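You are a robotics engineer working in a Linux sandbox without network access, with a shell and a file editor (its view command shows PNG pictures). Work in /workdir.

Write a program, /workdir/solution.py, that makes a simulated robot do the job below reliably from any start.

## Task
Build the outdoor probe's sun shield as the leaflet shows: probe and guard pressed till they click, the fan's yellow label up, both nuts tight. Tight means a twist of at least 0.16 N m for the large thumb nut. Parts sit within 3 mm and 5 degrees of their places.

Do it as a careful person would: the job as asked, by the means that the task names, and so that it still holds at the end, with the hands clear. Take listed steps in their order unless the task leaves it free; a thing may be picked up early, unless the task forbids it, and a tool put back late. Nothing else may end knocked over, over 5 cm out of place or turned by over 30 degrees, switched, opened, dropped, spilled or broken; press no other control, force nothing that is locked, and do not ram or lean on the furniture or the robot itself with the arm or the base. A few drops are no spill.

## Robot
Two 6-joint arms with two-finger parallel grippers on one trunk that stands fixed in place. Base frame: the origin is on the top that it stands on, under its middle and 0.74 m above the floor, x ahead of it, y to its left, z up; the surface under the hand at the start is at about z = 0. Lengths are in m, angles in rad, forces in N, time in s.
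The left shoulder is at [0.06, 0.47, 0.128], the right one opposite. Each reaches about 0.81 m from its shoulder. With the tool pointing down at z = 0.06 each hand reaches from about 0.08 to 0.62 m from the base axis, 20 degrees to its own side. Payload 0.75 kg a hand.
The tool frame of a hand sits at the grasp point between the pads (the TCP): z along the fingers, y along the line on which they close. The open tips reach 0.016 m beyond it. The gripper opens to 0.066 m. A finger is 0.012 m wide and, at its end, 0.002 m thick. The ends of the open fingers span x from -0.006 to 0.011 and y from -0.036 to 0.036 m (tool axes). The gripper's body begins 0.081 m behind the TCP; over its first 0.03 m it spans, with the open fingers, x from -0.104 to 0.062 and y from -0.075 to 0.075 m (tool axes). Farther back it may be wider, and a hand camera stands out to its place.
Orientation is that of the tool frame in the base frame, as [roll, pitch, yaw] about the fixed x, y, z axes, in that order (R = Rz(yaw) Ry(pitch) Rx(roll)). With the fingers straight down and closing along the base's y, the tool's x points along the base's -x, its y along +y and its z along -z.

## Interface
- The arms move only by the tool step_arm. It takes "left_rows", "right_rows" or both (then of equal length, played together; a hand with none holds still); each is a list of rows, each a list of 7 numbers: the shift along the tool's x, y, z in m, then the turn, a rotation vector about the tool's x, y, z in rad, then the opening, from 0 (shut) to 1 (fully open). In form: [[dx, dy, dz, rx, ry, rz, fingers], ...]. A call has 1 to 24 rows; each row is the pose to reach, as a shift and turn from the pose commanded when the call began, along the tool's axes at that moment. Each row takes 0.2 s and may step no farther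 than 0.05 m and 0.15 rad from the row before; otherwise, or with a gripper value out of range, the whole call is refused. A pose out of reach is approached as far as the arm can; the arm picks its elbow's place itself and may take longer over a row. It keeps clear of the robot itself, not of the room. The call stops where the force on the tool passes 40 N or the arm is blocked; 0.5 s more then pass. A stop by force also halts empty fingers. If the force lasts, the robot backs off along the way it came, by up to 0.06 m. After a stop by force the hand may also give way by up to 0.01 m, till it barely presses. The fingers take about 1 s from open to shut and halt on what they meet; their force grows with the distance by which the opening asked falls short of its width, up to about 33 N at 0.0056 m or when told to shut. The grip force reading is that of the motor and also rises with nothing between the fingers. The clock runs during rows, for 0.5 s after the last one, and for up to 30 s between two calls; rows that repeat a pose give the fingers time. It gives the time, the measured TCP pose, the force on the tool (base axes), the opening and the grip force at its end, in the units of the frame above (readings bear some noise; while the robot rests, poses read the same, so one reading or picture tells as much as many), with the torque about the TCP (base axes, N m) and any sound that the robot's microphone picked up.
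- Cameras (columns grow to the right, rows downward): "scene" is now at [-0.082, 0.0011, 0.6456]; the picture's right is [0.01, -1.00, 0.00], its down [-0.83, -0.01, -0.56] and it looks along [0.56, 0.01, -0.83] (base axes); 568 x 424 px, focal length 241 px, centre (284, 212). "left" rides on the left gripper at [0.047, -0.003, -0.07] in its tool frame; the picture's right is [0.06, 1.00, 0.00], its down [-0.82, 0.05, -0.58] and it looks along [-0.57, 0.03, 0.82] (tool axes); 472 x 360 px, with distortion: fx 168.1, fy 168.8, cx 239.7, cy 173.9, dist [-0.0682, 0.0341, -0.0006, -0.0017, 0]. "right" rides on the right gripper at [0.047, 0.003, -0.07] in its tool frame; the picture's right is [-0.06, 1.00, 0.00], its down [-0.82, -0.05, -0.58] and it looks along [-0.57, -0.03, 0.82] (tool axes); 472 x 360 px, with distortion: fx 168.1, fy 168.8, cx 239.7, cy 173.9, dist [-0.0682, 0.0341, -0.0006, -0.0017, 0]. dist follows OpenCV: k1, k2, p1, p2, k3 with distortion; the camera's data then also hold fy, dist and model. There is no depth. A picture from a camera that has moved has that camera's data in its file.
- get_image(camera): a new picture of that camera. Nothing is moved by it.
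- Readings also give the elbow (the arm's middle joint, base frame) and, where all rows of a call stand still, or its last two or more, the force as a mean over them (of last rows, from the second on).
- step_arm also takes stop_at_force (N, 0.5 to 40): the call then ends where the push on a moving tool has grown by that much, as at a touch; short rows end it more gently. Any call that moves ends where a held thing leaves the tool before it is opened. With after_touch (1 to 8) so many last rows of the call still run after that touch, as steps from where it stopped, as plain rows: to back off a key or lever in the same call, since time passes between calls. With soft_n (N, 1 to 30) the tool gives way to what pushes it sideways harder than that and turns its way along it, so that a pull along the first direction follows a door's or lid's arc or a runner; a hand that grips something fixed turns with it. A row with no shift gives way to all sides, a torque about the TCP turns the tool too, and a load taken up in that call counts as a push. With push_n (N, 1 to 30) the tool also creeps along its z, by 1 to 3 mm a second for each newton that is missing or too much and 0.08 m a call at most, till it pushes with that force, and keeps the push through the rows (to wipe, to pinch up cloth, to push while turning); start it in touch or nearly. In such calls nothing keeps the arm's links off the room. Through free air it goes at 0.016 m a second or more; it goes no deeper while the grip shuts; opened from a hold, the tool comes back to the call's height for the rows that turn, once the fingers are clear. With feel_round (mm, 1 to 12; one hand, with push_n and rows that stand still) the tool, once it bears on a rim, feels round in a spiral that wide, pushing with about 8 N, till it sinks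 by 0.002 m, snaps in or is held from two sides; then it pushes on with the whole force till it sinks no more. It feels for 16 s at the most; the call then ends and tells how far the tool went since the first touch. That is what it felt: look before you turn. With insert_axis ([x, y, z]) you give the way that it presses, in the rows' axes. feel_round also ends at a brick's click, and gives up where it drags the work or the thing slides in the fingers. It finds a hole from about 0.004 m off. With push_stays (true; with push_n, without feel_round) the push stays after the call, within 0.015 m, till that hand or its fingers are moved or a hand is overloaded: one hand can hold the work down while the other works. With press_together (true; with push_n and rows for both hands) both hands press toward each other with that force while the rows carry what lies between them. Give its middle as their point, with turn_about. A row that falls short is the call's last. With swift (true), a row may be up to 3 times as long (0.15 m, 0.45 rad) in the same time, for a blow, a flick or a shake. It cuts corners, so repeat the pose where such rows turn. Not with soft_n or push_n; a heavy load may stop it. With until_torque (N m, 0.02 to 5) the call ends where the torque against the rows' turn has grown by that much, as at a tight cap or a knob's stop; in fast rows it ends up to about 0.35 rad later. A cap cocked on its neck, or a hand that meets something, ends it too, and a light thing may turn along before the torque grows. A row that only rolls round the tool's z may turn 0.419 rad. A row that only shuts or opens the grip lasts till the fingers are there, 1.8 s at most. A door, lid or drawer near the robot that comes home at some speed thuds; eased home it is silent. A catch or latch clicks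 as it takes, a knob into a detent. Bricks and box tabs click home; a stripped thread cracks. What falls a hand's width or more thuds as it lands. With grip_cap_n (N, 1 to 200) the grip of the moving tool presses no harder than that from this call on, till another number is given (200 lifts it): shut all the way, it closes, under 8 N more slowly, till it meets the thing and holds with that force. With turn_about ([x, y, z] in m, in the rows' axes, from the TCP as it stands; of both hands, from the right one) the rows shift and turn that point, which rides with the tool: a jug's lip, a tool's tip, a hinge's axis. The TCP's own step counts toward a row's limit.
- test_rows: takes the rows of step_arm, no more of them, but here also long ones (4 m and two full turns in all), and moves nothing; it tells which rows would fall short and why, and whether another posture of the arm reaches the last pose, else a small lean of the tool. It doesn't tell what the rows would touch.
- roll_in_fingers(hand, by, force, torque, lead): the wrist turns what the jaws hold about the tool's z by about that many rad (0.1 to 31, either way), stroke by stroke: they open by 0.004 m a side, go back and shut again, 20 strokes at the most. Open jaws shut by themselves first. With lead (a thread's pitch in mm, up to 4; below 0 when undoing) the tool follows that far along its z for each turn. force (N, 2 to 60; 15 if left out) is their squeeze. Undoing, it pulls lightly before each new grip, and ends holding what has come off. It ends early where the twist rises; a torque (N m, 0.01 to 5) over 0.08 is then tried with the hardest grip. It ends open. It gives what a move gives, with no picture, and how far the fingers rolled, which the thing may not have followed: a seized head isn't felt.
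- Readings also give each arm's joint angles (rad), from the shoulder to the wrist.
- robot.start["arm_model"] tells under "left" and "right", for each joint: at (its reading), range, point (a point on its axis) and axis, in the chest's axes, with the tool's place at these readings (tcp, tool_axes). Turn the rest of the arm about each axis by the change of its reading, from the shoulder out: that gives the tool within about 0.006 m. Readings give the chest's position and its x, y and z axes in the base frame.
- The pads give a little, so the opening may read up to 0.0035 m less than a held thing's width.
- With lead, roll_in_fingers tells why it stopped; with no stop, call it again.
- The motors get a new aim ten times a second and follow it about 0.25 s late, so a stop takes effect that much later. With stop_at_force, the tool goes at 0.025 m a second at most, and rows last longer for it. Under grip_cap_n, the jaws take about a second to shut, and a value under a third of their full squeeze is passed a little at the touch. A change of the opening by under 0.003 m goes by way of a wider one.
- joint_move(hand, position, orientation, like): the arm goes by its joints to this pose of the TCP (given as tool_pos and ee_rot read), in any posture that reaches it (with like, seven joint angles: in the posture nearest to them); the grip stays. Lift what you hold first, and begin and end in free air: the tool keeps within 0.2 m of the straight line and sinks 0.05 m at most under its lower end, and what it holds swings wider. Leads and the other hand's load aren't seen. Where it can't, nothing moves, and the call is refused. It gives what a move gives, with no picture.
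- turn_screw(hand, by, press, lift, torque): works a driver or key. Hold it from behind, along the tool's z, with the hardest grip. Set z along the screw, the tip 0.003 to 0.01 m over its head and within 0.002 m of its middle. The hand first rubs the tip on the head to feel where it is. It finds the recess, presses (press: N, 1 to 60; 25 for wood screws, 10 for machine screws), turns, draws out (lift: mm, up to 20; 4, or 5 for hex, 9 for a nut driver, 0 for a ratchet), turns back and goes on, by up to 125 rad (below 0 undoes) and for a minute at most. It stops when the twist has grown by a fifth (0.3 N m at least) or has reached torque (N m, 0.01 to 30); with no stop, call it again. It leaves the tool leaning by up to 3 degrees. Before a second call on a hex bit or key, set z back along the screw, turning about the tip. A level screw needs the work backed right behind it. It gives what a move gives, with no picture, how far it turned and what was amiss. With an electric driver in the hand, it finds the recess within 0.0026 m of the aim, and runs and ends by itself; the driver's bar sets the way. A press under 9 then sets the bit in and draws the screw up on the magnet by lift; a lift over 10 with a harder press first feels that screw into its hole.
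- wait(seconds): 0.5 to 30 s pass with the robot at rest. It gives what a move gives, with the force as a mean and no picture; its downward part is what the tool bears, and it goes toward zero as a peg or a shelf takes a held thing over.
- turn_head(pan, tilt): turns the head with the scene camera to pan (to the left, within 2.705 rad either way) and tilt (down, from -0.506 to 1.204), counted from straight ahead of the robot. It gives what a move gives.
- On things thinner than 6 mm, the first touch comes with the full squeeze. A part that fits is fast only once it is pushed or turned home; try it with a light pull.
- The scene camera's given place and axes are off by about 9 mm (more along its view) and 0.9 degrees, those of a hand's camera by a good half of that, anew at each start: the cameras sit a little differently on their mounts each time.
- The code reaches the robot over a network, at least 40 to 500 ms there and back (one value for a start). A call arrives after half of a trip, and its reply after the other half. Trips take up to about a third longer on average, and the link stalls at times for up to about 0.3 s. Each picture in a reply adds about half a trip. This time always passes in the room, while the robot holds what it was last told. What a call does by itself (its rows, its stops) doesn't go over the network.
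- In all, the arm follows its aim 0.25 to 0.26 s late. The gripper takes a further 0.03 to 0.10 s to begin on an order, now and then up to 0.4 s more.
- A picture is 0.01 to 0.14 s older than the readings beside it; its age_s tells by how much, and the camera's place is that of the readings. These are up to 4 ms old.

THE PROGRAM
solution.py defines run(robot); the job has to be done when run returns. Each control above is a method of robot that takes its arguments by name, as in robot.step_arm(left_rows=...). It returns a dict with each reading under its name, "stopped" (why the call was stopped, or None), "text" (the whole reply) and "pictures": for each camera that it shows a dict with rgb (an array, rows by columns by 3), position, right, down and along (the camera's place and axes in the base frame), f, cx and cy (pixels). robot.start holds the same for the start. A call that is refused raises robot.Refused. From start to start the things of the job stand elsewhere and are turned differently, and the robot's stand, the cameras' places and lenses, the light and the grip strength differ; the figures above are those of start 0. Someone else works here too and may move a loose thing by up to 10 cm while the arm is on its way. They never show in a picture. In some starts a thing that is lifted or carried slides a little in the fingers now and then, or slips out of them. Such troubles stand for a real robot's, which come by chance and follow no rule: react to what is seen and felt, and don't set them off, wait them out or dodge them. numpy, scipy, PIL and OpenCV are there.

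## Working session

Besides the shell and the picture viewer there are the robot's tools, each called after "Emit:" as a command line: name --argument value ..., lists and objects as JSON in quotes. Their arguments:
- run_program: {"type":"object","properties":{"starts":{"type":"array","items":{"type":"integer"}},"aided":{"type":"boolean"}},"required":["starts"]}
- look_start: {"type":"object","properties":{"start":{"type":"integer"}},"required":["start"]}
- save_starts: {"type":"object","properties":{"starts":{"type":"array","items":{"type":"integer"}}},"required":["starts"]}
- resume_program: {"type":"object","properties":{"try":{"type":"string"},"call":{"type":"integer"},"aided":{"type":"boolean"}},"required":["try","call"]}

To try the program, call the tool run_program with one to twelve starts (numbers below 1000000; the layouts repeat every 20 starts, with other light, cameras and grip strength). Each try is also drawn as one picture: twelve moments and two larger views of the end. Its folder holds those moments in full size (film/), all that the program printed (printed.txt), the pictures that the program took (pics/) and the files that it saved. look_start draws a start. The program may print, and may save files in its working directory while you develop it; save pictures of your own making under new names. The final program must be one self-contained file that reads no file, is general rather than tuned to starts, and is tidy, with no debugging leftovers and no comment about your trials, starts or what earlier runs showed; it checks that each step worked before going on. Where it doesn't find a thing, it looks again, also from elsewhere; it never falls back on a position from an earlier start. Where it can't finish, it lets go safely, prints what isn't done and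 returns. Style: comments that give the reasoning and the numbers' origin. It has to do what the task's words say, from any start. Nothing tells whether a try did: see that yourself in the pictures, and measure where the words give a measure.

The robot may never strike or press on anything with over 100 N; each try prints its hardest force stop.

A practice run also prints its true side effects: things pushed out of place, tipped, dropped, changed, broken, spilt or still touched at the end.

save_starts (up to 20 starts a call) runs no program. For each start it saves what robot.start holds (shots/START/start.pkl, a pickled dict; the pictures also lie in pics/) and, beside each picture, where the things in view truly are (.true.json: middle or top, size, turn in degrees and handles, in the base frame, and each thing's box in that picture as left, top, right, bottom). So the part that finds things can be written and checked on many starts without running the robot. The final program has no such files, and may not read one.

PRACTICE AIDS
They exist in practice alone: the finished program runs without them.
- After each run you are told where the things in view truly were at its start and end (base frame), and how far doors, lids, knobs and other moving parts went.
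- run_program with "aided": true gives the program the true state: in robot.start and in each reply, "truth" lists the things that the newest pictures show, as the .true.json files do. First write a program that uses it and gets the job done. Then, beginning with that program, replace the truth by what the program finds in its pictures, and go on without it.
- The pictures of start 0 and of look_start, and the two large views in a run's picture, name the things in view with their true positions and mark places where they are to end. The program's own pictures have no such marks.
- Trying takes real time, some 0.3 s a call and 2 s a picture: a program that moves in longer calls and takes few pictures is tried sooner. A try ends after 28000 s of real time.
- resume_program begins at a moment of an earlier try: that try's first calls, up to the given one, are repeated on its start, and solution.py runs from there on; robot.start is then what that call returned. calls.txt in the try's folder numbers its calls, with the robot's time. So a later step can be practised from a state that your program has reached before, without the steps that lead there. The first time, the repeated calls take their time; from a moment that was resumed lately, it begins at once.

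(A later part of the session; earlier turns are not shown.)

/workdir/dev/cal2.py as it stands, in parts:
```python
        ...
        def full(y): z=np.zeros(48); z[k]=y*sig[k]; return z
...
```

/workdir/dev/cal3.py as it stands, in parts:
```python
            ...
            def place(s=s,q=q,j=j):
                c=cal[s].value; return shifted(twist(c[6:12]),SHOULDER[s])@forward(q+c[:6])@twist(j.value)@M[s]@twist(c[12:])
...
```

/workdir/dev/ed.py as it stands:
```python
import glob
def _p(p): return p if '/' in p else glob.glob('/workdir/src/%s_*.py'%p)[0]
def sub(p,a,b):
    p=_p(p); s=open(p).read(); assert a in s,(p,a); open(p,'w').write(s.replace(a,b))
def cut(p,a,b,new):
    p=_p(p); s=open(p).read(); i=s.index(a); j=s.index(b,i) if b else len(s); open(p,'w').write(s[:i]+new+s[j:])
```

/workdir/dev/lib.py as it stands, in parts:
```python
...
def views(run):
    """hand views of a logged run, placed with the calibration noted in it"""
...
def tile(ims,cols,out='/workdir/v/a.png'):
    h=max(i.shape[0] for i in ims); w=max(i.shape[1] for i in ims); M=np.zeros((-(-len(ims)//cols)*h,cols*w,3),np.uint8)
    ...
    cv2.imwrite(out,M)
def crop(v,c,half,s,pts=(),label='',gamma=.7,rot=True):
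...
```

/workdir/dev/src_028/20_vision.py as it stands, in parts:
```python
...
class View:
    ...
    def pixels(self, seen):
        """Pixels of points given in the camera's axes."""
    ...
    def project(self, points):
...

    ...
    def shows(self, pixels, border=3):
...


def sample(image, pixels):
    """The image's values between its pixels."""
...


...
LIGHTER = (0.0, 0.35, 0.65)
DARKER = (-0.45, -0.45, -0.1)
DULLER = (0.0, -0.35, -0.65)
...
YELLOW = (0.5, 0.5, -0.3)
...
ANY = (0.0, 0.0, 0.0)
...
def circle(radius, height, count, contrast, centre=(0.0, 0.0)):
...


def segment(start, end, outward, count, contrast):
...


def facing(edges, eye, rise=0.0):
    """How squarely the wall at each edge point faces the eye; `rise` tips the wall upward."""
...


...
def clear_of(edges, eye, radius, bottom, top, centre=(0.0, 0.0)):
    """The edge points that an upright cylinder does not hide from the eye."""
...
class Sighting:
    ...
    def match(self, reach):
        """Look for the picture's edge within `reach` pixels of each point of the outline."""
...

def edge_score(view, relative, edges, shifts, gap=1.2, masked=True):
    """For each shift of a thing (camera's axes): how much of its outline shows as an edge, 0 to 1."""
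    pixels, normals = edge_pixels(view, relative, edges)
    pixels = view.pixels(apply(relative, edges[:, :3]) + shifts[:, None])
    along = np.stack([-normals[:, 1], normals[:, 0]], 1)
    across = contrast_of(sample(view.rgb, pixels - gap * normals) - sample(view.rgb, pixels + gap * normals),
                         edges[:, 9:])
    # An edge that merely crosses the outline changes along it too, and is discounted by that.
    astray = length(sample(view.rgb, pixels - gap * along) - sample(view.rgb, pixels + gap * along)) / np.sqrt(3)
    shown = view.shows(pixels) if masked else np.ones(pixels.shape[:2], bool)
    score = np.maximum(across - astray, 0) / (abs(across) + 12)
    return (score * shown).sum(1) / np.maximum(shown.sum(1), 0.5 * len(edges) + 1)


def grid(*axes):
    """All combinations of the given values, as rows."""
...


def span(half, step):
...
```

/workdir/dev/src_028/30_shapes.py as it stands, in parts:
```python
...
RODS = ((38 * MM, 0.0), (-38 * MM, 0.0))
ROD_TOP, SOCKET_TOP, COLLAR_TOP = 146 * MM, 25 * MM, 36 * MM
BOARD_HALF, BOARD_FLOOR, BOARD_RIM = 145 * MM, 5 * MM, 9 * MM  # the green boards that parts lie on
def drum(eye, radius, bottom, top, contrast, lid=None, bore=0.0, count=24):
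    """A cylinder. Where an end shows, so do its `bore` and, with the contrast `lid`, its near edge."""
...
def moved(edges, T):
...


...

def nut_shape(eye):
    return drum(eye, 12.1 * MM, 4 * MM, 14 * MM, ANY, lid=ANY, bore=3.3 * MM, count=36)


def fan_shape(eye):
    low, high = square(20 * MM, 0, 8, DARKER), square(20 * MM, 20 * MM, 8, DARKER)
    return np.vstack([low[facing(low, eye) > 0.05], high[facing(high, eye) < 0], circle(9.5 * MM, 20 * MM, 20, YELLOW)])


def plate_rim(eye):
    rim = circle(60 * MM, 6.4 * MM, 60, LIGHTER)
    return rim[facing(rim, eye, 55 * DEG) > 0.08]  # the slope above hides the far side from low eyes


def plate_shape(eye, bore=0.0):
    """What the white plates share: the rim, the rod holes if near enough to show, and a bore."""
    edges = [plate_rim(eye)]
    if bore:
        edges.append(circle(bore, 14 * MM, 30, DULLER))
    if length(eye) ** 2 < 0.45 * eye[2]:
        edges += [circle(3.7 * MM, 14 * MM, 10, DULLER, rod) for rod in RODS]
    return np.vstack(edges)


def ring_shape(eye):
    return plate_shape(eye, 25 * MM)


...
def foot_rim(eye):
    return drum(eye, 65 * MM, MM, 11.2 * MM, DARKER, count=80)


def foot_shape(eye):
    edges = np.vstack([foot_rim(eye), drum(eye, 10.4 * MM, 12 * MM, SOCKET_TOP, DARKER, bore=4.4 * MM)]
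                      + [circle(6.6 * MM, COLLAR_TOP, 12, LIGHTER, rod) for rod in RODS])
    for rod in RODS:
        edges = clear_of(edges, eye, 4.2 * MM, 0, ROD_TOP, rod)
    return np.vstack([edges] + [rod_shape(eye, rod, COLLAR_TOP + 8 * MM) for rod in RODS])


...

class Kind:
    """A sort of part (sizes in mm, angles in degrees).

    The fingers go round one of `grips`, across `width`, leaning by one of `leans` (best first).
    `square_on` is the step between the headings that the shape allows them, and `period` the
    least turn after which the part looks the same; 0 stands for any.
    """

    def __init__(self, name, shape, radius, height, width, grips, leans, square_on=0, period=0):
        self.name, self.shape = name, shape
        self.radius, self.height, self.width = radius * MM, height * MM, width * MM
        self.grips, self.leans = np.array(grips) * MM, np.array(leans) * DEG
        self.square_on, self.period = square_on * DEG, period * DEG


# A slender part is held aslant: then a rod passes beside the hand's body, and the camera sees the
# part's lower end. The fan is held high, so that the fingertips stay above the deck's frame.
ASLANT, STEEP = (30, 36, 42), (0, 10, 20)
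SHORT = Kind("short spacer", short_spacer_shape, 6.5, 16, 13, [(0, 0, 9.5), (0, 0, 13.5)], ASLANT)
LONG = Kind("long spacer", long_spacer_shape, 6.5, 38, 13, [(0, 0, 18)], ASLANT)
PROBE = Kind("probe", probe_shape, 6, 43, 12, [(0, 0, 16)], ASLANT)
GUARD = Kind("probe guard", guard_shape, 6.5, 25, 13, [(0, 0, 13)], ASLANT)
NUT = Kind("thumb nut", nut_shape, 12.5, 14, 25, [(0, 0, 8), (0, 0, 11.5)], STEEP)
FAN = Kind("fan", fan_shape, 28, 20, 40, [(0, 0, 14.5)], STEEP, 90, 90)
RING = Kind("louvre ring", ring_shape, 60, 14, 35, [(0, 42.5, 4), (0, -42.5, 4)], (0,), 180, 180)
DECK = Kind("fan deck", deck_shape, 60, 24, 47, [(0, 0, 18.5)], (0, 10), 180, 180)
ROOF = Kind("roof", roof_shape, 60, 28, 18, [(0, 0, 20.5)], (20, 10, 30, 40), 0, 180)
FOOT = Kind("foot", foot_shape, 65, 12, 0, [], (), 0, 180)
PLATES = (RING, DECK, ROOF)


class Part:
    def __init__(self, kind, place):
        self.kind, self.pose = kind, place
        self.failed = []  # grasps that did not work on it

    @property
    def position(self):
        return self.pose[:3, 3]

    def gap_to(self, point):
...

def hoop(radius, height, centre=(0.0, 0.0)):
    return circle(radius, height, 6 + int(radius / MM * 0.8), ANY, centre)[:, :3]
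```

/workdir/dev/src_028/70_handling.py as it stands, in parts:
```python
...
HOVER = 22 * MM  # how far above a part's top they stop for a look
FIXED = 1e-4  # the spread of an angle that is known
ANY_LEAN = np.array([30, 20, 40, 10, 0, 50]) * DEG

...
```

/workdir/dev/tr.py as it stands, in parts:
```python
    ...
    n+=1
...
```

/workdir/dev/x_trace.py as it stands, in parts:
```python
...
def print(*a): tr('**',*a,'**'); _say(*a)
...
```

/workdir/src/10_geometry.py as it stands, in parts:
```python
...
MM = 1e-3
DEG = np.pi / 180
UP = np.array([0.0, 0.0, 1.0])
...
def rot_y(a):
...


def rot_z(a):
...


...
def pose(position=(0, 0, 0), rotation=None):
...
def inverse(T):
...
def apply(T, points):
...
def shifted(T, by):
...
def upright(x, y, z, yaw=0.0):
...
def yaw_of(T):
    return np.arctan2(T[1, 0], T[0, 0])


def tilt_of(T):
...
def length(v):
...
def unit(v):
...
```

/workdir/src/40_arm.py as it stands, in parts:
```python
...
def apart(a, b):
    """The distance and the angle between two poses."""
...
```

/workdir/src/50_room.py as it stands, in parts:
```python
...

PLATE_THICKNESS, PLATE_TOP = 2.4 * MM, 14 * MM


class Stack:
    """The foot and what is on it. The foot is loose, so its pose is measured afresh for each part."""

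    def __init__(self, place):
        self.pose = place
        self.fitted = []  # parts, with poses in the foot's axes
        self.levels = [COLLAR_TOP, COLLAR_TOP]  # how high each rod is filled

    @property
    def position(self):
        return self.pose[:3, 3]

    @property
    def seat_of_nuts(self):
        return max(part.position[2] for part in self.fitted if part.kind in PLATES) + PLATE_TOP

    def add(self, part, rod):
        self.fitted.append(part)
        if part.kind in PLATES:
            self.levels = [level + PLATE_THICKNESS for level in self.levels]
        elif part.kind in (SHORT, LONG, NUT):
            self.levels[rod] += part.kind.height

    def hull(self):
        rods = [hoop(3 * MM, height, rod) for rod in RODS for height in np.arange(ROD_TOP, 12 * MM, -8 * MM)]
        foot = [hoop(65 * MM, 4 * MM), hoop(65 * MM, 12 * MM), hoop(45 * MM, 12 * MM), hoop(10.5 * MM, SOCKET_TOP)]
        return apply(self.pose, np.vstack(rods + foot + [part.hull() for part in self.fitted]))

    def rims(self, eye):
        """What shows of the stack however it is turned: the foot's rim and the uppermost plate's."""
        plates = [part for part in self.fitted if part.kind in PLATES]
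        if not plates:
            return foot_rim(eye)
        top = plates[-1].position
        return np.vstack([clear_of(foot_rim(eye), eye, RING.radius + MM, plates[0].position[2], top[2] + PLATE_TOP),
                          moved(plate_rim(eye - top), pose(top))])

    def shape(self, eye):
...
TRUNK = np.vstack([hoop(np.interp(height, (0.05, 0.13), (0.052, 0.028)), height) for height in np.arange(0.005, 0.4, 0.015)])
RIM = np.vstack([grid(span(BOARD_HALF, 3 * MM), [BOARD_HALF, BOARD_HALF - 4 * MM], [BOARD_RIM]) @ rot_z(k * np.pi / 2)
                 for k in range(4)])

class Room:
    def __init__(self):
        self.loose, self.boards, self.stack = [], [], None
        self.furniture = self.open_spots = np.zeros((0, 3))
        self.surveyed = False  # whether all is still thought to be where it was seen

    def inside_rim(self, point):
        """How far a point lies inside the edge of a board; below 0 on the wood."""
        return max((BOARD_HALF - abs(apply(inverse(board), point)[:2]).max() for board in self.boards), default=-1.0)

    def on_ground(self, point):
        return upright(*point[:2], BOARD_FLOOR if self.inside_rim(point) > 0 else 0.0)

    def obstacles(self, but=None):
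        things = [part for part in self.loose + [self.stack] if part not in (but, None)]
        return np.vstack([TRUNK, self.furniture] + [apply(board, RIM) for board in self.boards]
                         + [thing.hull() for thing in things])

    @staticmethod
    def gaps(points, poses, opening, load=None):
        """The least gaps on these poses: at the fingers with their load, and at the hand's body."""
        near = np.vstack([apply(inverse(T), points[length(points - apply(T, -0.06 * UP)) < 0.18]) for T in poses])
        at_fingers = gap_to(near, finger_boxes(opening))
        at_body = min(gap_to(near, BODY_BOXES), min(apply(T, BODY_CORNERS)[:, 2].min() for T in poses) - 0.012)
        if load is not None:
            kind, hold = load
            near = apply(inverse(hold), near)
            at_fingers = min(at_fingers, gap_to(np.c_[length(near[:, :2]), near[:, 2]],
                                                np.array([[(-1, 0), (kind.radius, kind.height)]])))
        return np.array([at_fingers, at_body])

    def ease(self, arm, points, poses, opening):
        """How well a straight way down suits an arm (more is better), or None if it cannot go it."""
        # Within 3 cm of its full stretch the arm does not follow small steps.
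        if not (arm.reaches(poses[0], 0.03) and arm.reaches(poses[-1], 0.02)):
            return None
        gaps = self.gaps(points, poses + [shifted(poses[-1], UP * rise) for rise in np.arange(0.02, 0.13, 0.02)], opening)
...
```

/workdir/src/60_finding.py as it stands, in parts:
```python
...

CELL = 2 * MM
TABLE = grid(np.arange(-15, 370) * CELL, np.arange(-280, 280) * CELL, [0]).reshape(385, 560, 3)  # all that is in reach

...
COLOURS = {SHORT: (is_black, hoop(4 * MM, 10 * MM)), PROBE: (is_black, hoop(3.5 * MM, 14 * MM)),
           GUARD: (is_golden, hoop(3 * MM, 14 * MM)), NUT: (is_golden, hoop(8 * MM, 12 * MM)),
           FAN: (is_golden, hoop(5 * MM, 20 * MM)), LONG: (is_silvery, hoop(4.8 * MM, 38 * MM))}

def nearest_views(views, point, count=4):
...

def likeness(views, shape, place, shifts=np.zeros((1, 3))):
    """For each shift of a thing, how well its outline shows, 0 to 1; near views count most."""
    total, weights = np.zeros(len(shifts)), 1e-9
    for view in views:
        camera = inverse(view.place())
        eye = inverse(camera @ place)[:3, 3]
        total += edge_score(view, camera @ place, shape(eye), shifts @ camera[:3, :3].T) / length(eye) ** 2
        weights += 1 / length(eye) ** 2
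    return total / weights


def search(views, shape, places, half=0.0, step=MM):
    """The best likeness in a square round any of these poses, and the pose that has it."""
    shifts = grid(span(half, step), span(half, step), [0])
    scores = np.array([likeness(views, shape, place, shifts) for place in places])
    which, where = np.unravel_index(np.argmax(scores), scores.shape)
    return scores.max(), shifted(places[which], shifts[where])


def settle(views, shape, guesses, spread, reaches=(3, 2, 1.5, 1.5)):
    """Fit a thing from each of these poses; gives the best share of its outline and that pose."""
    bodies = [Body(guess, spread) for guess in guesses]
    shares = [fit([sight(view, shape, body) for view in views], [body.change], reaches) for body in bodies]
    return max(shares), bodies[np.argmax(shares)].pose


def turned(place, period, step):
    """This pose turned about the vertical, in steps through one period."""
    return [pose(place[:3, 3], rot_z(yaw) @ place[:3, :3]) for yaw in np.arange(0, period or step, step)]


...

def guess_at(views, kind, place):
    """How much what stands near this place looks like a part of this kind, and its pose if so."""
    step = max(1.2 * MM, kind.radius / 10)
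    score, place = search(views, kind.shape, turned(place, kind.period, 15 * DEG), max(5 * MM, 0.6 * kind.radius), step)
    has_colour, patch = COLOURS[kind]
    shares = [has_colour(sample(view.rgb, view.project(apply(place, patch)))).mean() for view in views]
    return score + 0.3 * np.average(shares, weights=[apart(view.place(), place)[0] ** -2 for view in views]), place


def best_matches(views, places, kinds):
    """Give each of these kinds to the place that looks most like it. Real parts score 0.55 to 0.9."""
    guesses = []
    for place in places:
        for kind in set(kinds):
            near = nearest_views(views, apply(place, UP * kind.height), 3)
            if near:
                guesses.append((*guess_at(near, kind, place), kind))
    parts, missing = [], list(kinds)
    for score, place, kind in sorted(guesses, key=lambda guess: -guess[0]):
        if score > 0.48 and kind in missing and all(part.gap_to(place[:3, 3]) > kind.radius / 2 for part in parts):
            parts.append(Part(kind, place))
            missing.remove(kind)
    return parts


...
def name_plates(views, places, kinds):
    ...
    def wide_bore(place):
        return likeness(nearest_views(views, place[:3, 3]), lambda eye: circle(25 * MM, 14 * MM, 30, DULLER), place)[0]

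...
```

```bash
cd /workdir; for r in runs/029_*; do echo "== $r"; grep -E "DROP|\*\*|<#" $r/trace.txt | sed -E 's/^([a-z ]{3,9})[^D*]*(DROP|\*\*)/\1 \2/' | cut -c1-170; done; grep -h "get hold" runs/029_start145/trace.txt | cut -c1-300; cat > /tmp/a.py <<'E'
exec(open('/workdir/dev/lib.py').read())
ims=[]
for r in sorted(glob.glob('/workdir/runs/029_*')):
    v=views(r)[-1]; ims.append(crop(v,(236,130),(236,130),1,[],r[-3:],gamma=.8))
tile(ims,3)
E
python /tmp/a.py
```

```text
== runs/029_start140
probe [L42#48 loc90 v(-0.6 0.2 -3.0) o10.4] hold87 stk47 v BLOCK F8(0.8 0.7 3.0) v p6 p9 <#66 heard: snap> p12 p0
probe gua DROP l 19 (366 106 154) -> [('(-74 -25 6)', 89, 's79')]
short spa DROP l 9 (199 23 194) -> [('(-115 -31 6)', 90, 's305')]
long spac DROP r 16 (169 10 45) -> [('(1 2 19)', 0, 's218')]
thumb nut DROP l 12 (362 67 212) -> []
fan  DROP l 14 (262 6 188) -> [('(70 18 10)', 180, 's89')]
short spa DROP l 16 (351 47 187) -> [('(-24 -27 28)', 0, 's95')]
long spac ** no long spacer is found that a hand can take ** stk90 ** real 581 s cpu 39 s **
== runs/029_start141
probe  DROP l 8 (359 12 190) -> [('(-19 -22 27)', 0, 's114')]
probe gua DROP l 16 (378 86 151) -> [('(-87 8 6)', 89, 's107')]
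short spa DROP l 22 (399 50 180) -> [('(-24 164 6)', 90, 's128')]
long spac DROP l 10 (187 -162 191) -> [('(-82 -28 19)', 0, 's404')]
thumb nut DROP l 20 (401 50 188) -> []
fan  DROP r 12 (149 -19 38) -> [('(22 6 10)', 0, 's249')]
short spa DROP l 21 (399 50 185) -> [('(-186 -18 6)', 90, 's194')]
thumb nut DROP r 9 (300 -159 50) -> []
long spac DROP r 10 (363 -44 109) -> [('(92 -47 38)', 0, 's188')]
fan deck  DROP l 9 (383 229 183) -> [('(34 75 17)', 0, 's216')]
louvre ri DROP l 1 (412 121 194) -> [('(41 106 17)', 168, 's149')] stk76 ** real 627 s cpu 38 s **
== runs/029_start142
probe  DROP l 23 (373 103 70) -> [('(-4 -2 47)', 2, 's4')]
probe gua DROP l 18 (368 97 188) -> [('(-88 -86 6)', 89, 's131')]
short spa DROP l 12 (305 89 201) -> [('(-228 -70 6)', 90, 's307')]
long spac DROP l 21 (374 64 188) -> [('(0 -5 159)', 21, 's44')]
thumb nut DROP l 15 (372 65 195) -> []
fan  DROP r 13 (129 -19 38) -> [('(-6 -3 10)', 0, 's279')]
short spa DROP l 11 (307 63 194) -> [('(-53 64 6)', 90, 's121')]
thumb nut DROP r 19 (120 -7 40) -> []
long spac DROP l 2 (374 66 203) -> [('(105 -10 6)', 90, 's116')]
roof  ** the roof is not where it was ** stk81(-8 -11 0) ** real 610 s cpu 43 s **
== runs/029_start144
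probe  DROP r 22 (130 -20 49) -> [('(-13 -19 6)', 90, 's283')]
probe gua DROP l 11 (330 -32 177) -> []
short spa DROP l 7 (277 -67 188) -> [('(-11 -8 13)', 0, 's199')]
long spac DROP l 9 (294 -15 200) -> [('(-17 -17 11)', 90, 's157')]
thumb nut DROP l 6 (491 101 188) -> [('(-3 -0 7)', 0, 's123')]
fan  DROP l 14 (131 -20 37) -> [('(12 31 10)', 0, 's239')]
short spa ** the short spacer is not where it was ** stk83 ** real 509 s cpu 30 s **
== runs/029_start145
probe  DROP l 22 (380 108 89) -> [('(111 17 6)', 90, 's111')]
probe gua DROP l 8 (283 -135 182) -> [('(-42 -44 18)', 0, 's321')]
short spa DROP l 9 (294 174 202) -> [('(-26 18 8)', 0, 's140')]
long spac DROP l 3 (382 71 119) -> [('(-3 -4 55)', 0, 's42')]
thumb nut DROP r 10 (208 -137 50) -> []
fan  DROP r 17 (131 -1 106) -> [('(40 -23 10)', 0, 's248')]
short spa ** the fingers do not get hold of the short spacer ** stk82 ** real 519 s cpu 36 s **
== runs/029_start146
probe  DROP l 11 (269 11 215) -> [('(-31 -122 12)', 88, 's222')]
probe gua DROP l 15 (251 111 135) -> [('(-4 -25 29)', 0, 's25')]
short spa DROP l 13 (289 106 197) -> [('(20 -47 8)', 180, 's78')]
long spac DROP l 10 (382 72 206) -> [('(65 -24 19)', 0, 's207')]
thumb nut DROP l 17 (289 106 193) -> []
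fan  DROP r 18 (217 -48 85) -> [('(29 -13 17)', 6, 's172')]
short spa DROP l 18 (289 107 176) -> [('(2 -5 162)', 0, 's42')]
thumb nut DROP l 16 (288 105 193) -> []
long spac DROP l 3 (161 13 135) -> [('(3 -5 19)', 0, 's134')]
roof  DROP r 17 (109 -109 42) -> [('(2 -0 14)', 0, 's260')]
louvre ri DROP l 21 (250 110 165) -> [('(-42 -62 21)', 163, 's76')] stk70 ** real 668 s cpu 40 s **
short spacer [L30#124 loc96 BLOCK F6(2.1 0.7 7.8) ** the fingers do not get hold of the short spacer ** stk82 ** real 519 s cpu 36 s **
```

View /workdir/v/a.png

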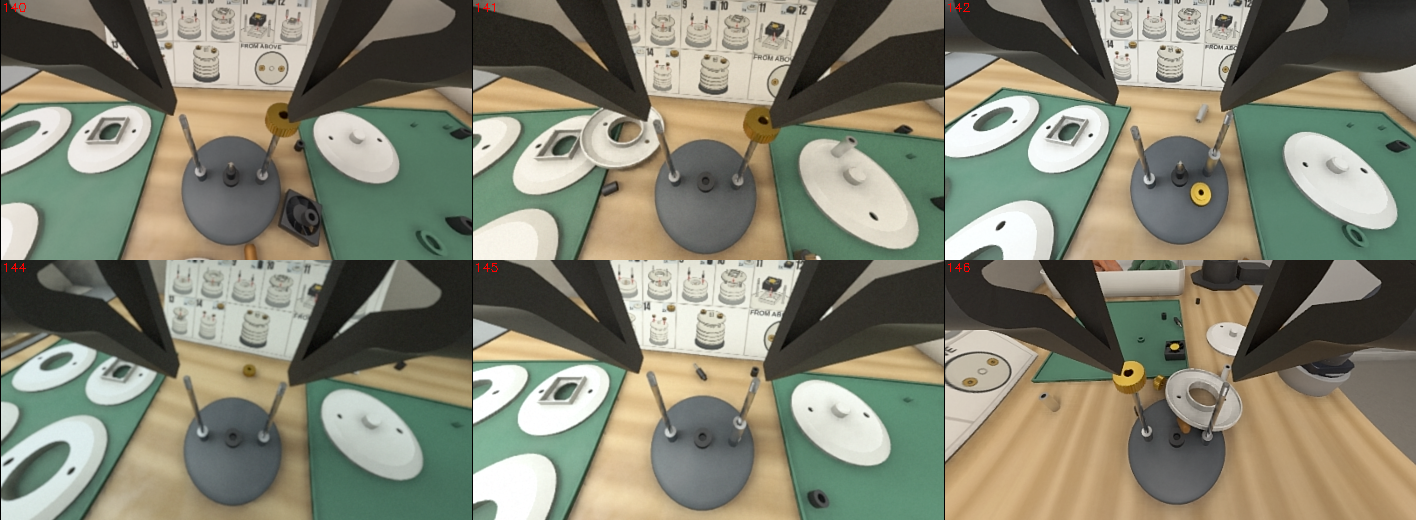

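```bash
cd /workdir; export OMP_NUM_THREADS=1
python - <<'E'
import re,glob,collections
S=collections.defaultdict(list)
for f in glob.glob('runs/02[68]_*/trace.txt'):
    if '123' in f or '103' in f: continue
    for l in open(f):
        m=re.match(r'\d+ ([a-z ]+) #',l)
        if not m: continue
        k=m.group(1); a=l.split('|')
        for x in re.findall(r'hold\S*(?: \S+ \S+\)\S*)? stk(\d+)',a[0]): S['stk-held',k].append(int(x))
        for x in re.findall(r'loc(\d+)',a[0]): S['loc',k].append(int(x))
        for x in re.findall(r'hold(\d+)',a[0]): S['hold',k].append(int(x))
        if len(a)>1:
            for x in re.findall(r'stk(\d+)',a[1]): S['stk-after',k].append(int(x))
for k in sorted(S): print(*k,len(S[k]),sorted(S[k])[:(12 if k[0]=='loc' else 5)])
E
python dev/tr.py 028_start128 291 299 | cut -c1-150; grep "^4 " runs/028_start128/trace.txt | cut -c1-200
```

```text
hold fan 15 [49, 57, 61, 64, 65]
hold fan deck 8 [62, 66, 68, 68, 71]
hold long spac 24 [62, 72, 72, 74, 79]
hold louvre ri 39 [27, 33, 54, 62, 67]
hold probe 14 [77, 79, 82, 83, 83]
hold probe gua 17 [81, 83, 86, 87, 88]
hold roof 12 [62, 68, 70, 77, 84]
hold short spa 107 [54, 69, 73, 75, 77]
hold thumb nut 21 [72, 73, 73, 74, 76]
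loc fan 14 [60, 65, 65, 67, 71, 73, 73, 75, 75, 77, 77, 77]
loc fan deck 8 [93, 93, 95, 97, 98, 98, 98, 100]
loc long spac 23 [58, 61, 66, 67, 68, 68, 70, 72, 74, 76, 80, 80]
loc louvre ri 39 [10, 11, 84, 92, 94, 94, 95, 95, 95, 95, 96, 97]
loc probe 13 [63, 72, 76, 78, 83, 83, 83, 85, 86, 88, 89, 91]
loc probe gua 18 [8, 44, 47, 53, 86, 89, 94, 94, 95, 95, 95, 95]
loc roof 14 [3, 94, 95, 97, 98, 98, 98, 98, 99, 100, 100, 100]
loc short spa 99 [2, 9, 80, 80, 81, 83, 85, 87, 89, 89, 89, 89]
loc thumb nut 21 [80, 81, 83, 84, 84, 88, 90, 90, 91, 91, 91, 91]
stk-after fan 8 [86, 89, 90, 92, 93]
stk-after fan deck 8 [75, 85, 85, 86, 88]
stk-after long spac 17 [82, 83, 84, 84, 85]
stk-after louvre ri 35 [78, 78, 82, 83, 84]
stk-after probe 12 [79, 80, 82, 83, 86]
stk-after probe gua 12 [80, 82, 82, 84, 84]
stk-after roof 7 [80, 81, 86, 88, 88]
stk-after short spa 65 [76, 77, 81, 81, 82]
stk-after thumb nut 14 [52, 68, 68, 73, 78]
stk-held fan 9 [62, 64, 66, 68, 69]
stk-held long spac 17 [72, 79, 80, 81, 81]
stk-held probe 13 [49, 52, 53, 55, 56]
stk-held probe gua 14 [70, 71, 71, 72, 72]
stk-held short spa 78 [70, 71, 74, 75, 75]
stk-held thumb nut 15 [60, 72, 76, 77, 81]
291 get_image ['left']
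292 685 l 4 (427.5 4.3 19.5) h-0 l30 o24.2 F (0 -2 3) Tz0.06 
293 686 l 4 (428.4 4.7 12.7) h-0 l30 o24.2 F (0 -1 2) Tz0.11 
294 688 l 4 (428.1 4.7 10.6) h0 l30 o24.2 F (-2 2 4) Tz0.04 
295 689 l 2 (428.1 4.7 10.6) h0 l30 o23.8 F (-4 5 5) Tz0.02 
296 690 l 2 (428.3 4.5 10.6) h-0 l30 o23.8 F (-5 5 6) Tz0.04 
297 691 l 2 (429.0 4.1 10.9) h-0 l30 o23.8 F (-2 2 6) Tz0.00 
298 692 l 2 (429.1 4.0 10.8) h-0 l30 o23.8 F (-4 3 8) Tz0.02 
299 698 l 1 (429.7 1.2 10.7) h-1 l31 o15.4 F (1 -3 9) Tz-0.01 
4 short spa #289 [L30#289 loc80 BLOCK F8(0.9 0.2 1.3) ** Setback: the fingers do not get hold of the short spacer **
4 short spa #302 [L30#302 loc100 v(-1.2 0.5 -3.1) o11.4] hold81 stk78 tip54(2 -0 0) v v v v |#322 stk86 sit100 ok TRUE(0.9 -0.1 0.6)T0
```

```bash
cd /workdir; export OMP_NUM_THREADS=1; cat > /tmp/a.py <<'E'
exec(open('/workdir/dev/lib.py').read())
ims=[]
for r,c,h in (('140',(.332,.024,.01),40),('142',(.343,.063,.023),20),('141',(.453,.227,.017),50),('146',(.208,.048,.021),50),('146',(.279,.012,.012),20),('142',(.479,.056,.006),20),('145',(.492,.124,.006),20),('141',(.29,.094,.006),20)):
    c=np.array(c); V=nearest_views(views('029_start'+r)[-17:],c,3)
    ims+=[crop(v,v.project(c),h,100/h,[],r+' %.0f'%(length(v.place()[:3,3]-c)*1e3),gamma=.8) for v in (V*3)[:3]]
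tile(ims,6)
E
python /tmp/a.py
```

```text
(no output)
```

View /workdir/v/a.png

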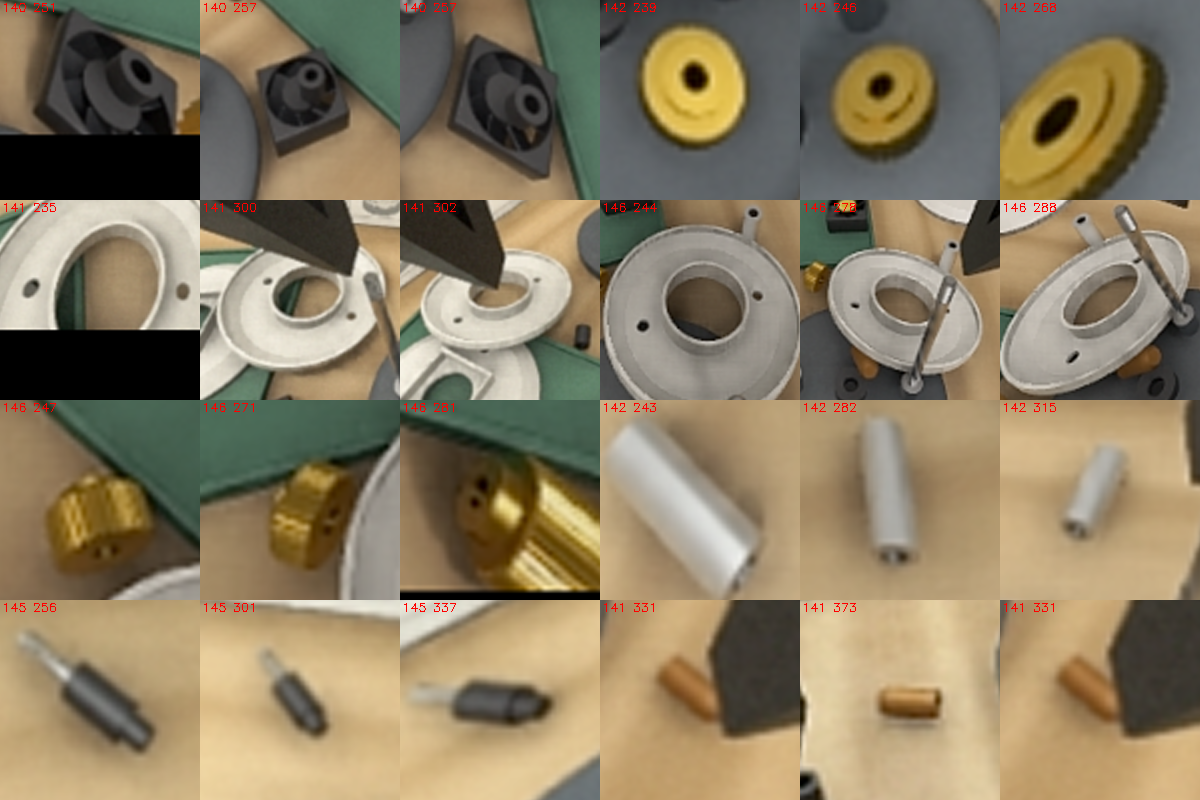

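```bash
cd /workdir; export OMP_NUM_THREADS=1; python - <<'E'
exec(open('dev/ed.py').read())
sub('10','return np.arctan2(T[1, 0], T[0, 0])','return np.arctan2(-T[0, 1], T[1, 1])  # from the y axis, which stays level when a part tips over')

# ---- shapes
cut('30','def nut_shape','def plate_shape','''def nut_shape(eye):
    if eye[2] > 0:
        return drum(eye, 12.1 * MM, 4 * MM, 14 * MM, ANY, lid=ANY, bore=3.3 * MM, count=36)
    knurl = clear_of(drum(eye, 12.1 * MM, 4 * MM, 14 * MM, ANY, lid=ANY, count=36), eye, 7.5 * MM, 0, 4 * MM)
    return np.vstack([knurl, circle(3.3 * MM, 0, 12, DARKER)])


def fan_shape(eye):
    """A box's outline is made of the edges between a face that shows and one that does not."""
    middle, half, faces = 10 * MM * UP, np.array([20, 20, 10]) * MM, np.vstack([np.eye(3), -np.eye(3)])
    shown = faces @ (eye - middle) > abs(faces) @ half
    edges = [circle(9.5 * MM, 20 * MM, 20, YELLOW)] if unit(eye - 2 * middle)[2] > 0.15 else []
    for front in faces[shown]:
        for back in faces[~shown & (faces @ front == 0)]:
            centre, along = middle + (front + back) * half, 0.85 * np.cross(front, back) * half
            edges.append(segment(centre - along, centre + along, unit(front + back), int(length(along) / (2 * MM)), DARKER))
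    return np.vstack(edges)


def plate_rim(eye):
    if eye[2] < 0:
        return drum(eye, 60 * MM, 0, 6.4 * MM, LIGHTER, count=60)
    rim = circle(60 * MM, 6.4 * MM, 60, LIGHTER)
    return rim[facing(rim, eye, 55 * DEG) > 0.08]  # the slope above hides the far side from low eyes


''')
sub('30','edges.append(circle(bore, 14 * MM, 30, DULLER))','edges.append(circle(bore, 14 * MM if eye[2] > 0 else 0, 30, DULLER))')
cut('30','class Kind:','def hoop(','''class Kind:
    """A sort of part (sizes in mm, angles in degrees).

    The fingers close across `width` round one of `grips` (how far off the part's axis, and how
    high), leaning by one of `leans` (best first). `square_on` is the step between the headings
    that the shape allows them, and `period` the least turn after which the part looks the same;
    0 stands for any. After a fall it lies tipped by about one of `tilts`.
    """

    def __init__(self, name, shape, radius, height, width, grips, leans, tilts, square_on=0, period=0):
        self.name, self.shape = name, shape
        self.radius, self.height, self.width = radius * MM, height * MM, width * MM
        self.grips, self.leans, self.tilts = np.array(grips) * MM, np.array(leans) * DEG, np.array(tilts) * DEG
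        self.square_on, self.period = square_on * DEG, period * DEG

    def resting(self, tilt):
        """Its pose when it lies on the ground tipped by this much, its middle above the origin."""
        turn, side = rot_y(tilt), self.radius if self in PLATES else self.width / 2
        return pose(UP * (abs(turn[2]) @ (side, 0, self.height / 2)) - turn @ UP * self.height / 2, turn)


# A slender part is held aslant: then a rod passes beside the hand's body, and the camera sees the
# part's lower end. The fan is held high, so that the fingertips stay above the deck's frame.
ASLANT, STEEP = (30, 36, 42), (0, 10, 20)
ROLLS, TUMBLES, LEANS = (0, 90), (0, 90, 180), (0, 15, 30, 50, 150, 165, 180)
SHORT = Kind("short spacer", short_spacer_shape, 6.5, 16, 13, [(0, 9.5), (0, 13.5)], ASLANT, ROLLS)
LONG = Kind("long spacer", long_spacer_shape, 6.5, 38, 13, [(0, 18)], ASLANT, ROLLS)
PROBE = Kind("probe", probe_shape, 6, 43, 12, [(0, 16)], ASLANT, ROLLS)
GUARD = Kind("probe guard", guard_shape, 6.5, 25, 13, [(0, 13)], ASLANT, ROLLS)
NUT = Kind("thumb nut", nut_shape, 12.5, 14, 25, [(0, 8), (0, 11.5)], STEEP, TUMBLES)
FAN = Kind("fan", fan_shape, 28, 20, 40, [(0, 14.5), (0, 11)], STEEP, TUMBLES, 90, 90)
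RING = Kind("louvre ring", ring_shape, 60, 14, 35, [(42.5, 4), (-42.5, 4)], (0,), LEANS, 180, 180)
DECK = Kind("fan deck", deck_shape, 60, 24, 47, [(0, 18.5)], (0, 10), LEANS, 180, 180)
ROOF = Kind("roof", roof_shape, 60, 28, 18, [(0, 20.5)], (20, 10, 30, 40), LEANS, 0, 180)
PLATES, ON_RODS = (RING, DECK, ROOF), (SHORT, LONG, NUT)


class Part:
    def __init__(self, kind, place):
        self.kind, self.pose = kind, place
        self.failed = []  # the headings from which taking it did not work

    @property
    def position(self):
        return self.pose[:3, 3]

    @property
    def middle(self):
        return apply(self.pose, UP * self.kind.height / 2)

    @property
    def tipped(self):
        return tilt_of(self.pose) > 7 * DEG

    @property
    def square_on(self):
        """A ring is held clear of its rod holes only to go on the rods."""
        return 0.0 if self.kind is RING and self.tipped else self.kind.square_on

    def gap_to(self, point):
        """How far a point lies outside the part, seen from above."""
        return length((point - self.middle)[..., :2]) - self.kind.radius

    def shape(self, eye):
        """The outline in the axes that the pose is given in."""
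        return moved(self.kind.shape(apply(inverse(self.pose), eye)), self.pose)

    def hull(self):
        """Points on the part that the hands must keep clear of."""
        kind = self.kind
        if kind in PLATES:
            hoops = [(60, 3), (60, 6.5), (49, 14), (37, 14), (25, 14)] + {DECK: [(28, 24)], ROOF: [(9, 28)]}.get(kind, [])
            hoops = np.array(hoops) * MM
        else:
            hoops = [(kind.radius, height) for height in np.linspace(kind.height, MM, 2 + int(kind.height / (7 * MM)))]
        return apply(self.pose, np.vstack([hoop(radius, height) for radius, height in hoops]))


''')
sub('30','ROD_TOP, SOCKET_TOP, COLLAR_TOP = 146 * MM, 25 * MM, 36 * MM','FOOT_RADIUS, FOOT_TOP, ROD_TOP, SOCKET_TOP, COLLAR_TOP = 65 * MM, 12 * MM, 146 * MM, 25 * MM, 36 * MM')
sub('30','drum(eye, 65 * MM, MM, 11.2 * MM','drum(eye, FOOT_RADIUS, MM, 11.2 * MM')
sub('30','drum(eye, 10.4 * MM, 12 * MM, SOCKET_TOP','drum(eye, 10.4 * MM, FOOT_TOP, SOCKET_TOP')

# ---- stack and room
cut('50','PLATE_THICKNESS, PLATE_TOP','    def rims(','''PLATE_THICKNESS, PLATE_TOP = 2.4 * MM, 14 * MM
THREAD_START = ROD_TOP - 6 * MM  # a nut drops this far down a rod before its thread takes


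class Stack:
    """The foot and what is on it. The foot is loose, so its pose is measured afresh for each part."""

    def __init__(self):
        self.pose, self.measured = np.eye(4), False
        self.fitted = []  # parts, with poses in the foot's axes

    @property
    def position(self):
        return self.pose[:3, 3]

    @property
    def top(self):
        """How high the uppermost plate's face lies, at first the foot's."""
        return max([FOOT_TOP] + [part.position[2] + PLATE_TOP for part in self.fitted if part.kind in PLATES])

    @property
    def levels(self):
        """How high each rod is filled."""
        return [max([COLLAR_TOP, self.top] + [part.position[2] + part.kind.height for part in self.fitted
                                              if length(part.position[:2] - rod) < MM]) for rod in RODS]

    def seat_of(self, kind, rod):
        """A part's place in the foot's axes, and how far above that it first meets what guides it."""
        level = THREAD_START if kind is NUT else self.levels[rod]
        if kind is PROBE:
            return upright(0, 0, SOCKET_TOP - 5.5 * MM), 5.5 * MM
        if kind is GUARD:
            return upright(0, 0, SOCKET_TOP + 19 * MM), 18.5 * MM
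        if kind is FAN:
            return upright(0, 0, level), 10 * MM
        if kind in PLATES:
            return upright(0, 0, level + PLATE_THICKNESS - PLATE_TOP), ROD_TOP - level
        return upright(*RODS[rod], level), ROD_TOP - level

    def perches(self, kind):
        """For each guide, the poses in which such a part can have come to rest on it."""
        seats = [self.seat_of(kind, rod) for rod in range(1 + (kind in ON_RODS))]
        return [[shifted(self.pose @ seat, UP * height) for height in np.arange(0, entry + 2 * MM, 2 * MM)]
                for seat, entry in seats]

    def body(self):
        foot = [hoop(FOOT_RADIUS, 4 * MM), hoop(FOOT_RADIUS, FOOT_TOP), hoop(45 * MM, FOOT_TOP), hoop(10.5 * MM, SOCKET_TOP)]
        return apply(self.pose, np.vstack(foot + [part.hull() for part in self.fitted]))

    def hull(self):
        rods = [hoop(3 * MM, height, rod) for rod in RODS for height in np.arange(ROD_TOP, FOOT_TOP, -8 * MM)]
        return np.vstack([self.body(), apply(self.pose, np.vstack(rods))])

''')
cut('50','class Room:','    @staticmethod','''class Room:
    def __init__(self):
        self.stack, self.boards = Stack(), []
        self.loose, self.lost = [], []  # the parts still to go on; a lost one has its last known pose
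        self.clutter = []  # spots where something else stands out, such as a board's own pegs and cups
        self.furniture = np.zeros((0, 3))
        self.disturbed = False  # whether things may no longer be where they were seen

    def lose(self, part):
        self.loose = [other for other in self.loose if other is not part]
        self.lost.append(part)
        self.disturbed = True

    def inside_rim(self, point):
        """How far a point lies inside the edge of a board; below 0 on the wood."""
        return max((BOARD_HALF - abs(apply(inverse(board), point)[:2]).max() for board in self.boards), default=-1.0)

    def on_ground(self, point):
        """The place on the wood, on a board or on a loose plate below this point."""
        plates = [part.position[2] + PLATE_TOP for part in self.loose if part.kind in PLATES and part.gap_to(point) < -5 * MM]
        return upright(*point[:2], max(plates + [BOARD_FLOOR if self.inside_rim(point) > 0 else 0.0]))

    def obstacles(self, but=None):
        pegs = [hoop(7 * MM, 15 * MM, spot[:2]) for spot in self.clutter
                if self.inside_rim(spot) > 0.015 and all(part.gap_to(spot) > 0 for part in self.loose)]
        return np.vstack([TRUNK, self.furniture, self.stack.hull()] + [apply(board, RIM) for board in self.boards]
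                         + pegs + [part.hull() for part in self.loose if part is not but])

''')

# ---- finding
sub('20','def edge_score(view, relative, edges, shifts, gap=1.2, masked=True):','def edge_score(view, relative, edges, shifts, gap):')
sub('20','''how much of its outline shows as an edge, 0 to 1."""''','''how much of its outline shows within `gap` pixels, 0 to 1."""''')
sub('20','shown = view.shows(pixels) if masked else np.ones(pixels.shape[:2], bool)','shown = view.shows(pixels)')
sub('60','''           FAN: (is_golden, hoop(5 * MM, 20 * MM)), LONG: (is_silvery, hoop(4.8 * MM, 38 * MM))}''',
'''           FAN: (is_black, hoop(19 * MM, 10 * MM)), LONG: (is_silvery, hoop(4.8 * MM, 38 * MM)),
           **{kind: (is_silvery, hoop(48 * MM, 13 * MM)) for kind in PLATES}}''')
cut('60','def likeness(','def settle(','''def search(views, shape, places, half=0.0, step=MM):
    """How well an outline shows (0 to 1) at the best pose in a square round any of these, and that pose.

    Near views count most, and the coarser the step the less exactly the edges need to lie.
    """
    shifts, cameras = grid(span(half, step), span(half, step), [0]), [inverse(view.place()) for view in views]
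    scores, weights = np.zeros((len(places), len(shifts))), np.full((len(places), 1), 1e-9)
    for k, place in enumerate(places):
        for view, camera in zip(views, cameras):
            eye = inverse(camera @ place)[:3, 3]
            gap = max(1.2, 0.7 * step * view.focal[0] / length(eye))
            scores[k] += edge_score(view, camera @ place, shape(eye), shifts @ camera[:3, :3].T, gap) / length(eye) ** 2
            weights[k] += 1 / length(eye) ** 2
    which, where = np.unravel_index(np.argmax(scores / weights), scores.shape)
    return (scores / weights).max(), shifted(places[which], shifts[where])


''')
sub('60','''def turned(place, period, step):
    """This pose turned about the vertical, in steps through one period."""
    return [pose(place[:3, 3], rot_z(yaw) @ place[:3, :3]) for yaw in np.arange(0, period or step, step)]''',
'''def turned(place, period, step):
    """This pose turned about its own z, in steps through one period."""
    return [place @ upright(0, 0, 0, yaw) for yaw in np.arange(0, (period or step) - 1e-6, step)]''')
cut('60','def guess_at(','def best_matches','''def guess_at(views, kind, places, half):
    """How much what lies near one of these poses looks like a part of this kind, and its pose if so."""
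    score, place = search(views, kind.shape, places, half, max(1.2 * MM, min(kind.radius / 10, half)))
    has_colour, patch = COLOURS[kind]
    shares = [has_colour(sample(view.rgb, view.project(apply(place, patch)))).mean() for view in views]
    return score + 0.3 * np.average(shares, weights=[apart(view.place(), place)[0] ** -2 for view in views]), place


''')
sub('60','guesses.append((*guess_at(near, kind, place), kind))','''guesses.append((*guess_at(near, kind, turned(place, kind.period, 15 * DEG), max(5 * MM, 0.6 * kind.radius)),
                                kind))''')
sub('60','''        return likeness(nearest_views(views, place[:3, 3]), lambda eye: circle(25 * MM, 14 * MM, 30, DULLER), place)[0]''',
'''        return search(nearest_views(views, place[:3, 3]), lambda eye: circle(25 * MM, 14 * MM, 30, DULLER), [place])[0]''')
open(_p('60'),'a').write('''

def ways_to_lie(kind, ground):
    """For each tilt at which such a part can have come to rest on this place, its poses."""
    step = 30 * DEG if kind in PLATES else 12 * DEG
    return [[turn @ kind.resting(tilt) for turn in turned(ground, 2 * np.pi if np.sin(tilt) > 0.1 else kind.period, step)]
            for tilt in kind.tilts]


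def match_fallen(views, kind, choices, half):
    """Scores and poses for a part that may have about any pose in these lists.

    Each of the best guesses is fitted as it lies, and also free to lean on something; the first
    is far more common, as is standing upright.
    """
    guesses, matches = [], []
    for places in choices:
        near = nearest_views(views, Part(kind, places[0]).middle)
        if len(near) > 1:
            guesses.append((*guess_at(near, kind, places, half), near))
    for _, guess, near in sorted(guesses, key=lambda guess: -guess[0])[:10]:
        for odds, (rise, tilt) in ((0.0, (FIXED, FIXED)), (-0.04, (4 * MM, 0.2))):
            place = settle(near, kind.shape, [guess], [5 * MM, 5 * MM, rise, tilt, tilt, 0.15],
                           (8, 6, 4, 3, 2, 1.5) if kind in PLATES else (3, 2.5, 2, 1.5))[1]
            score, place = guess_at(near, kind, turned(place, kind.period * (kind in PLATES), 3 * DEG), 0.0)
            matches.append((score + odds - 0.02 * Part(kind, place).tipped, place))
    return matches
''')
sub('60','CELL = 2 * MM\n','FIXED = 1e-4  # the spread of what is known\nCELL = 2 * MM\n')
sub('70','FIXED = 1e-4  # the spread of an angle that is known\n','')
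E
grep -n "likeness\|edge_score\|FOOT\b" src/*
```

```text
src/20_vision.py:237:def edge_score(view, relative, edges, shifts, gap):
src/60_finding.py:57:            scores[k] += edge_score(view, camera @ place, shape(eye), shifts @ camera[:3, :3].T, gap) / length(eye) ** 2
src/65_survey.py:107:            allowed &= length((TABLE - thing.position)[..., :2]) > FOOT.radius
```

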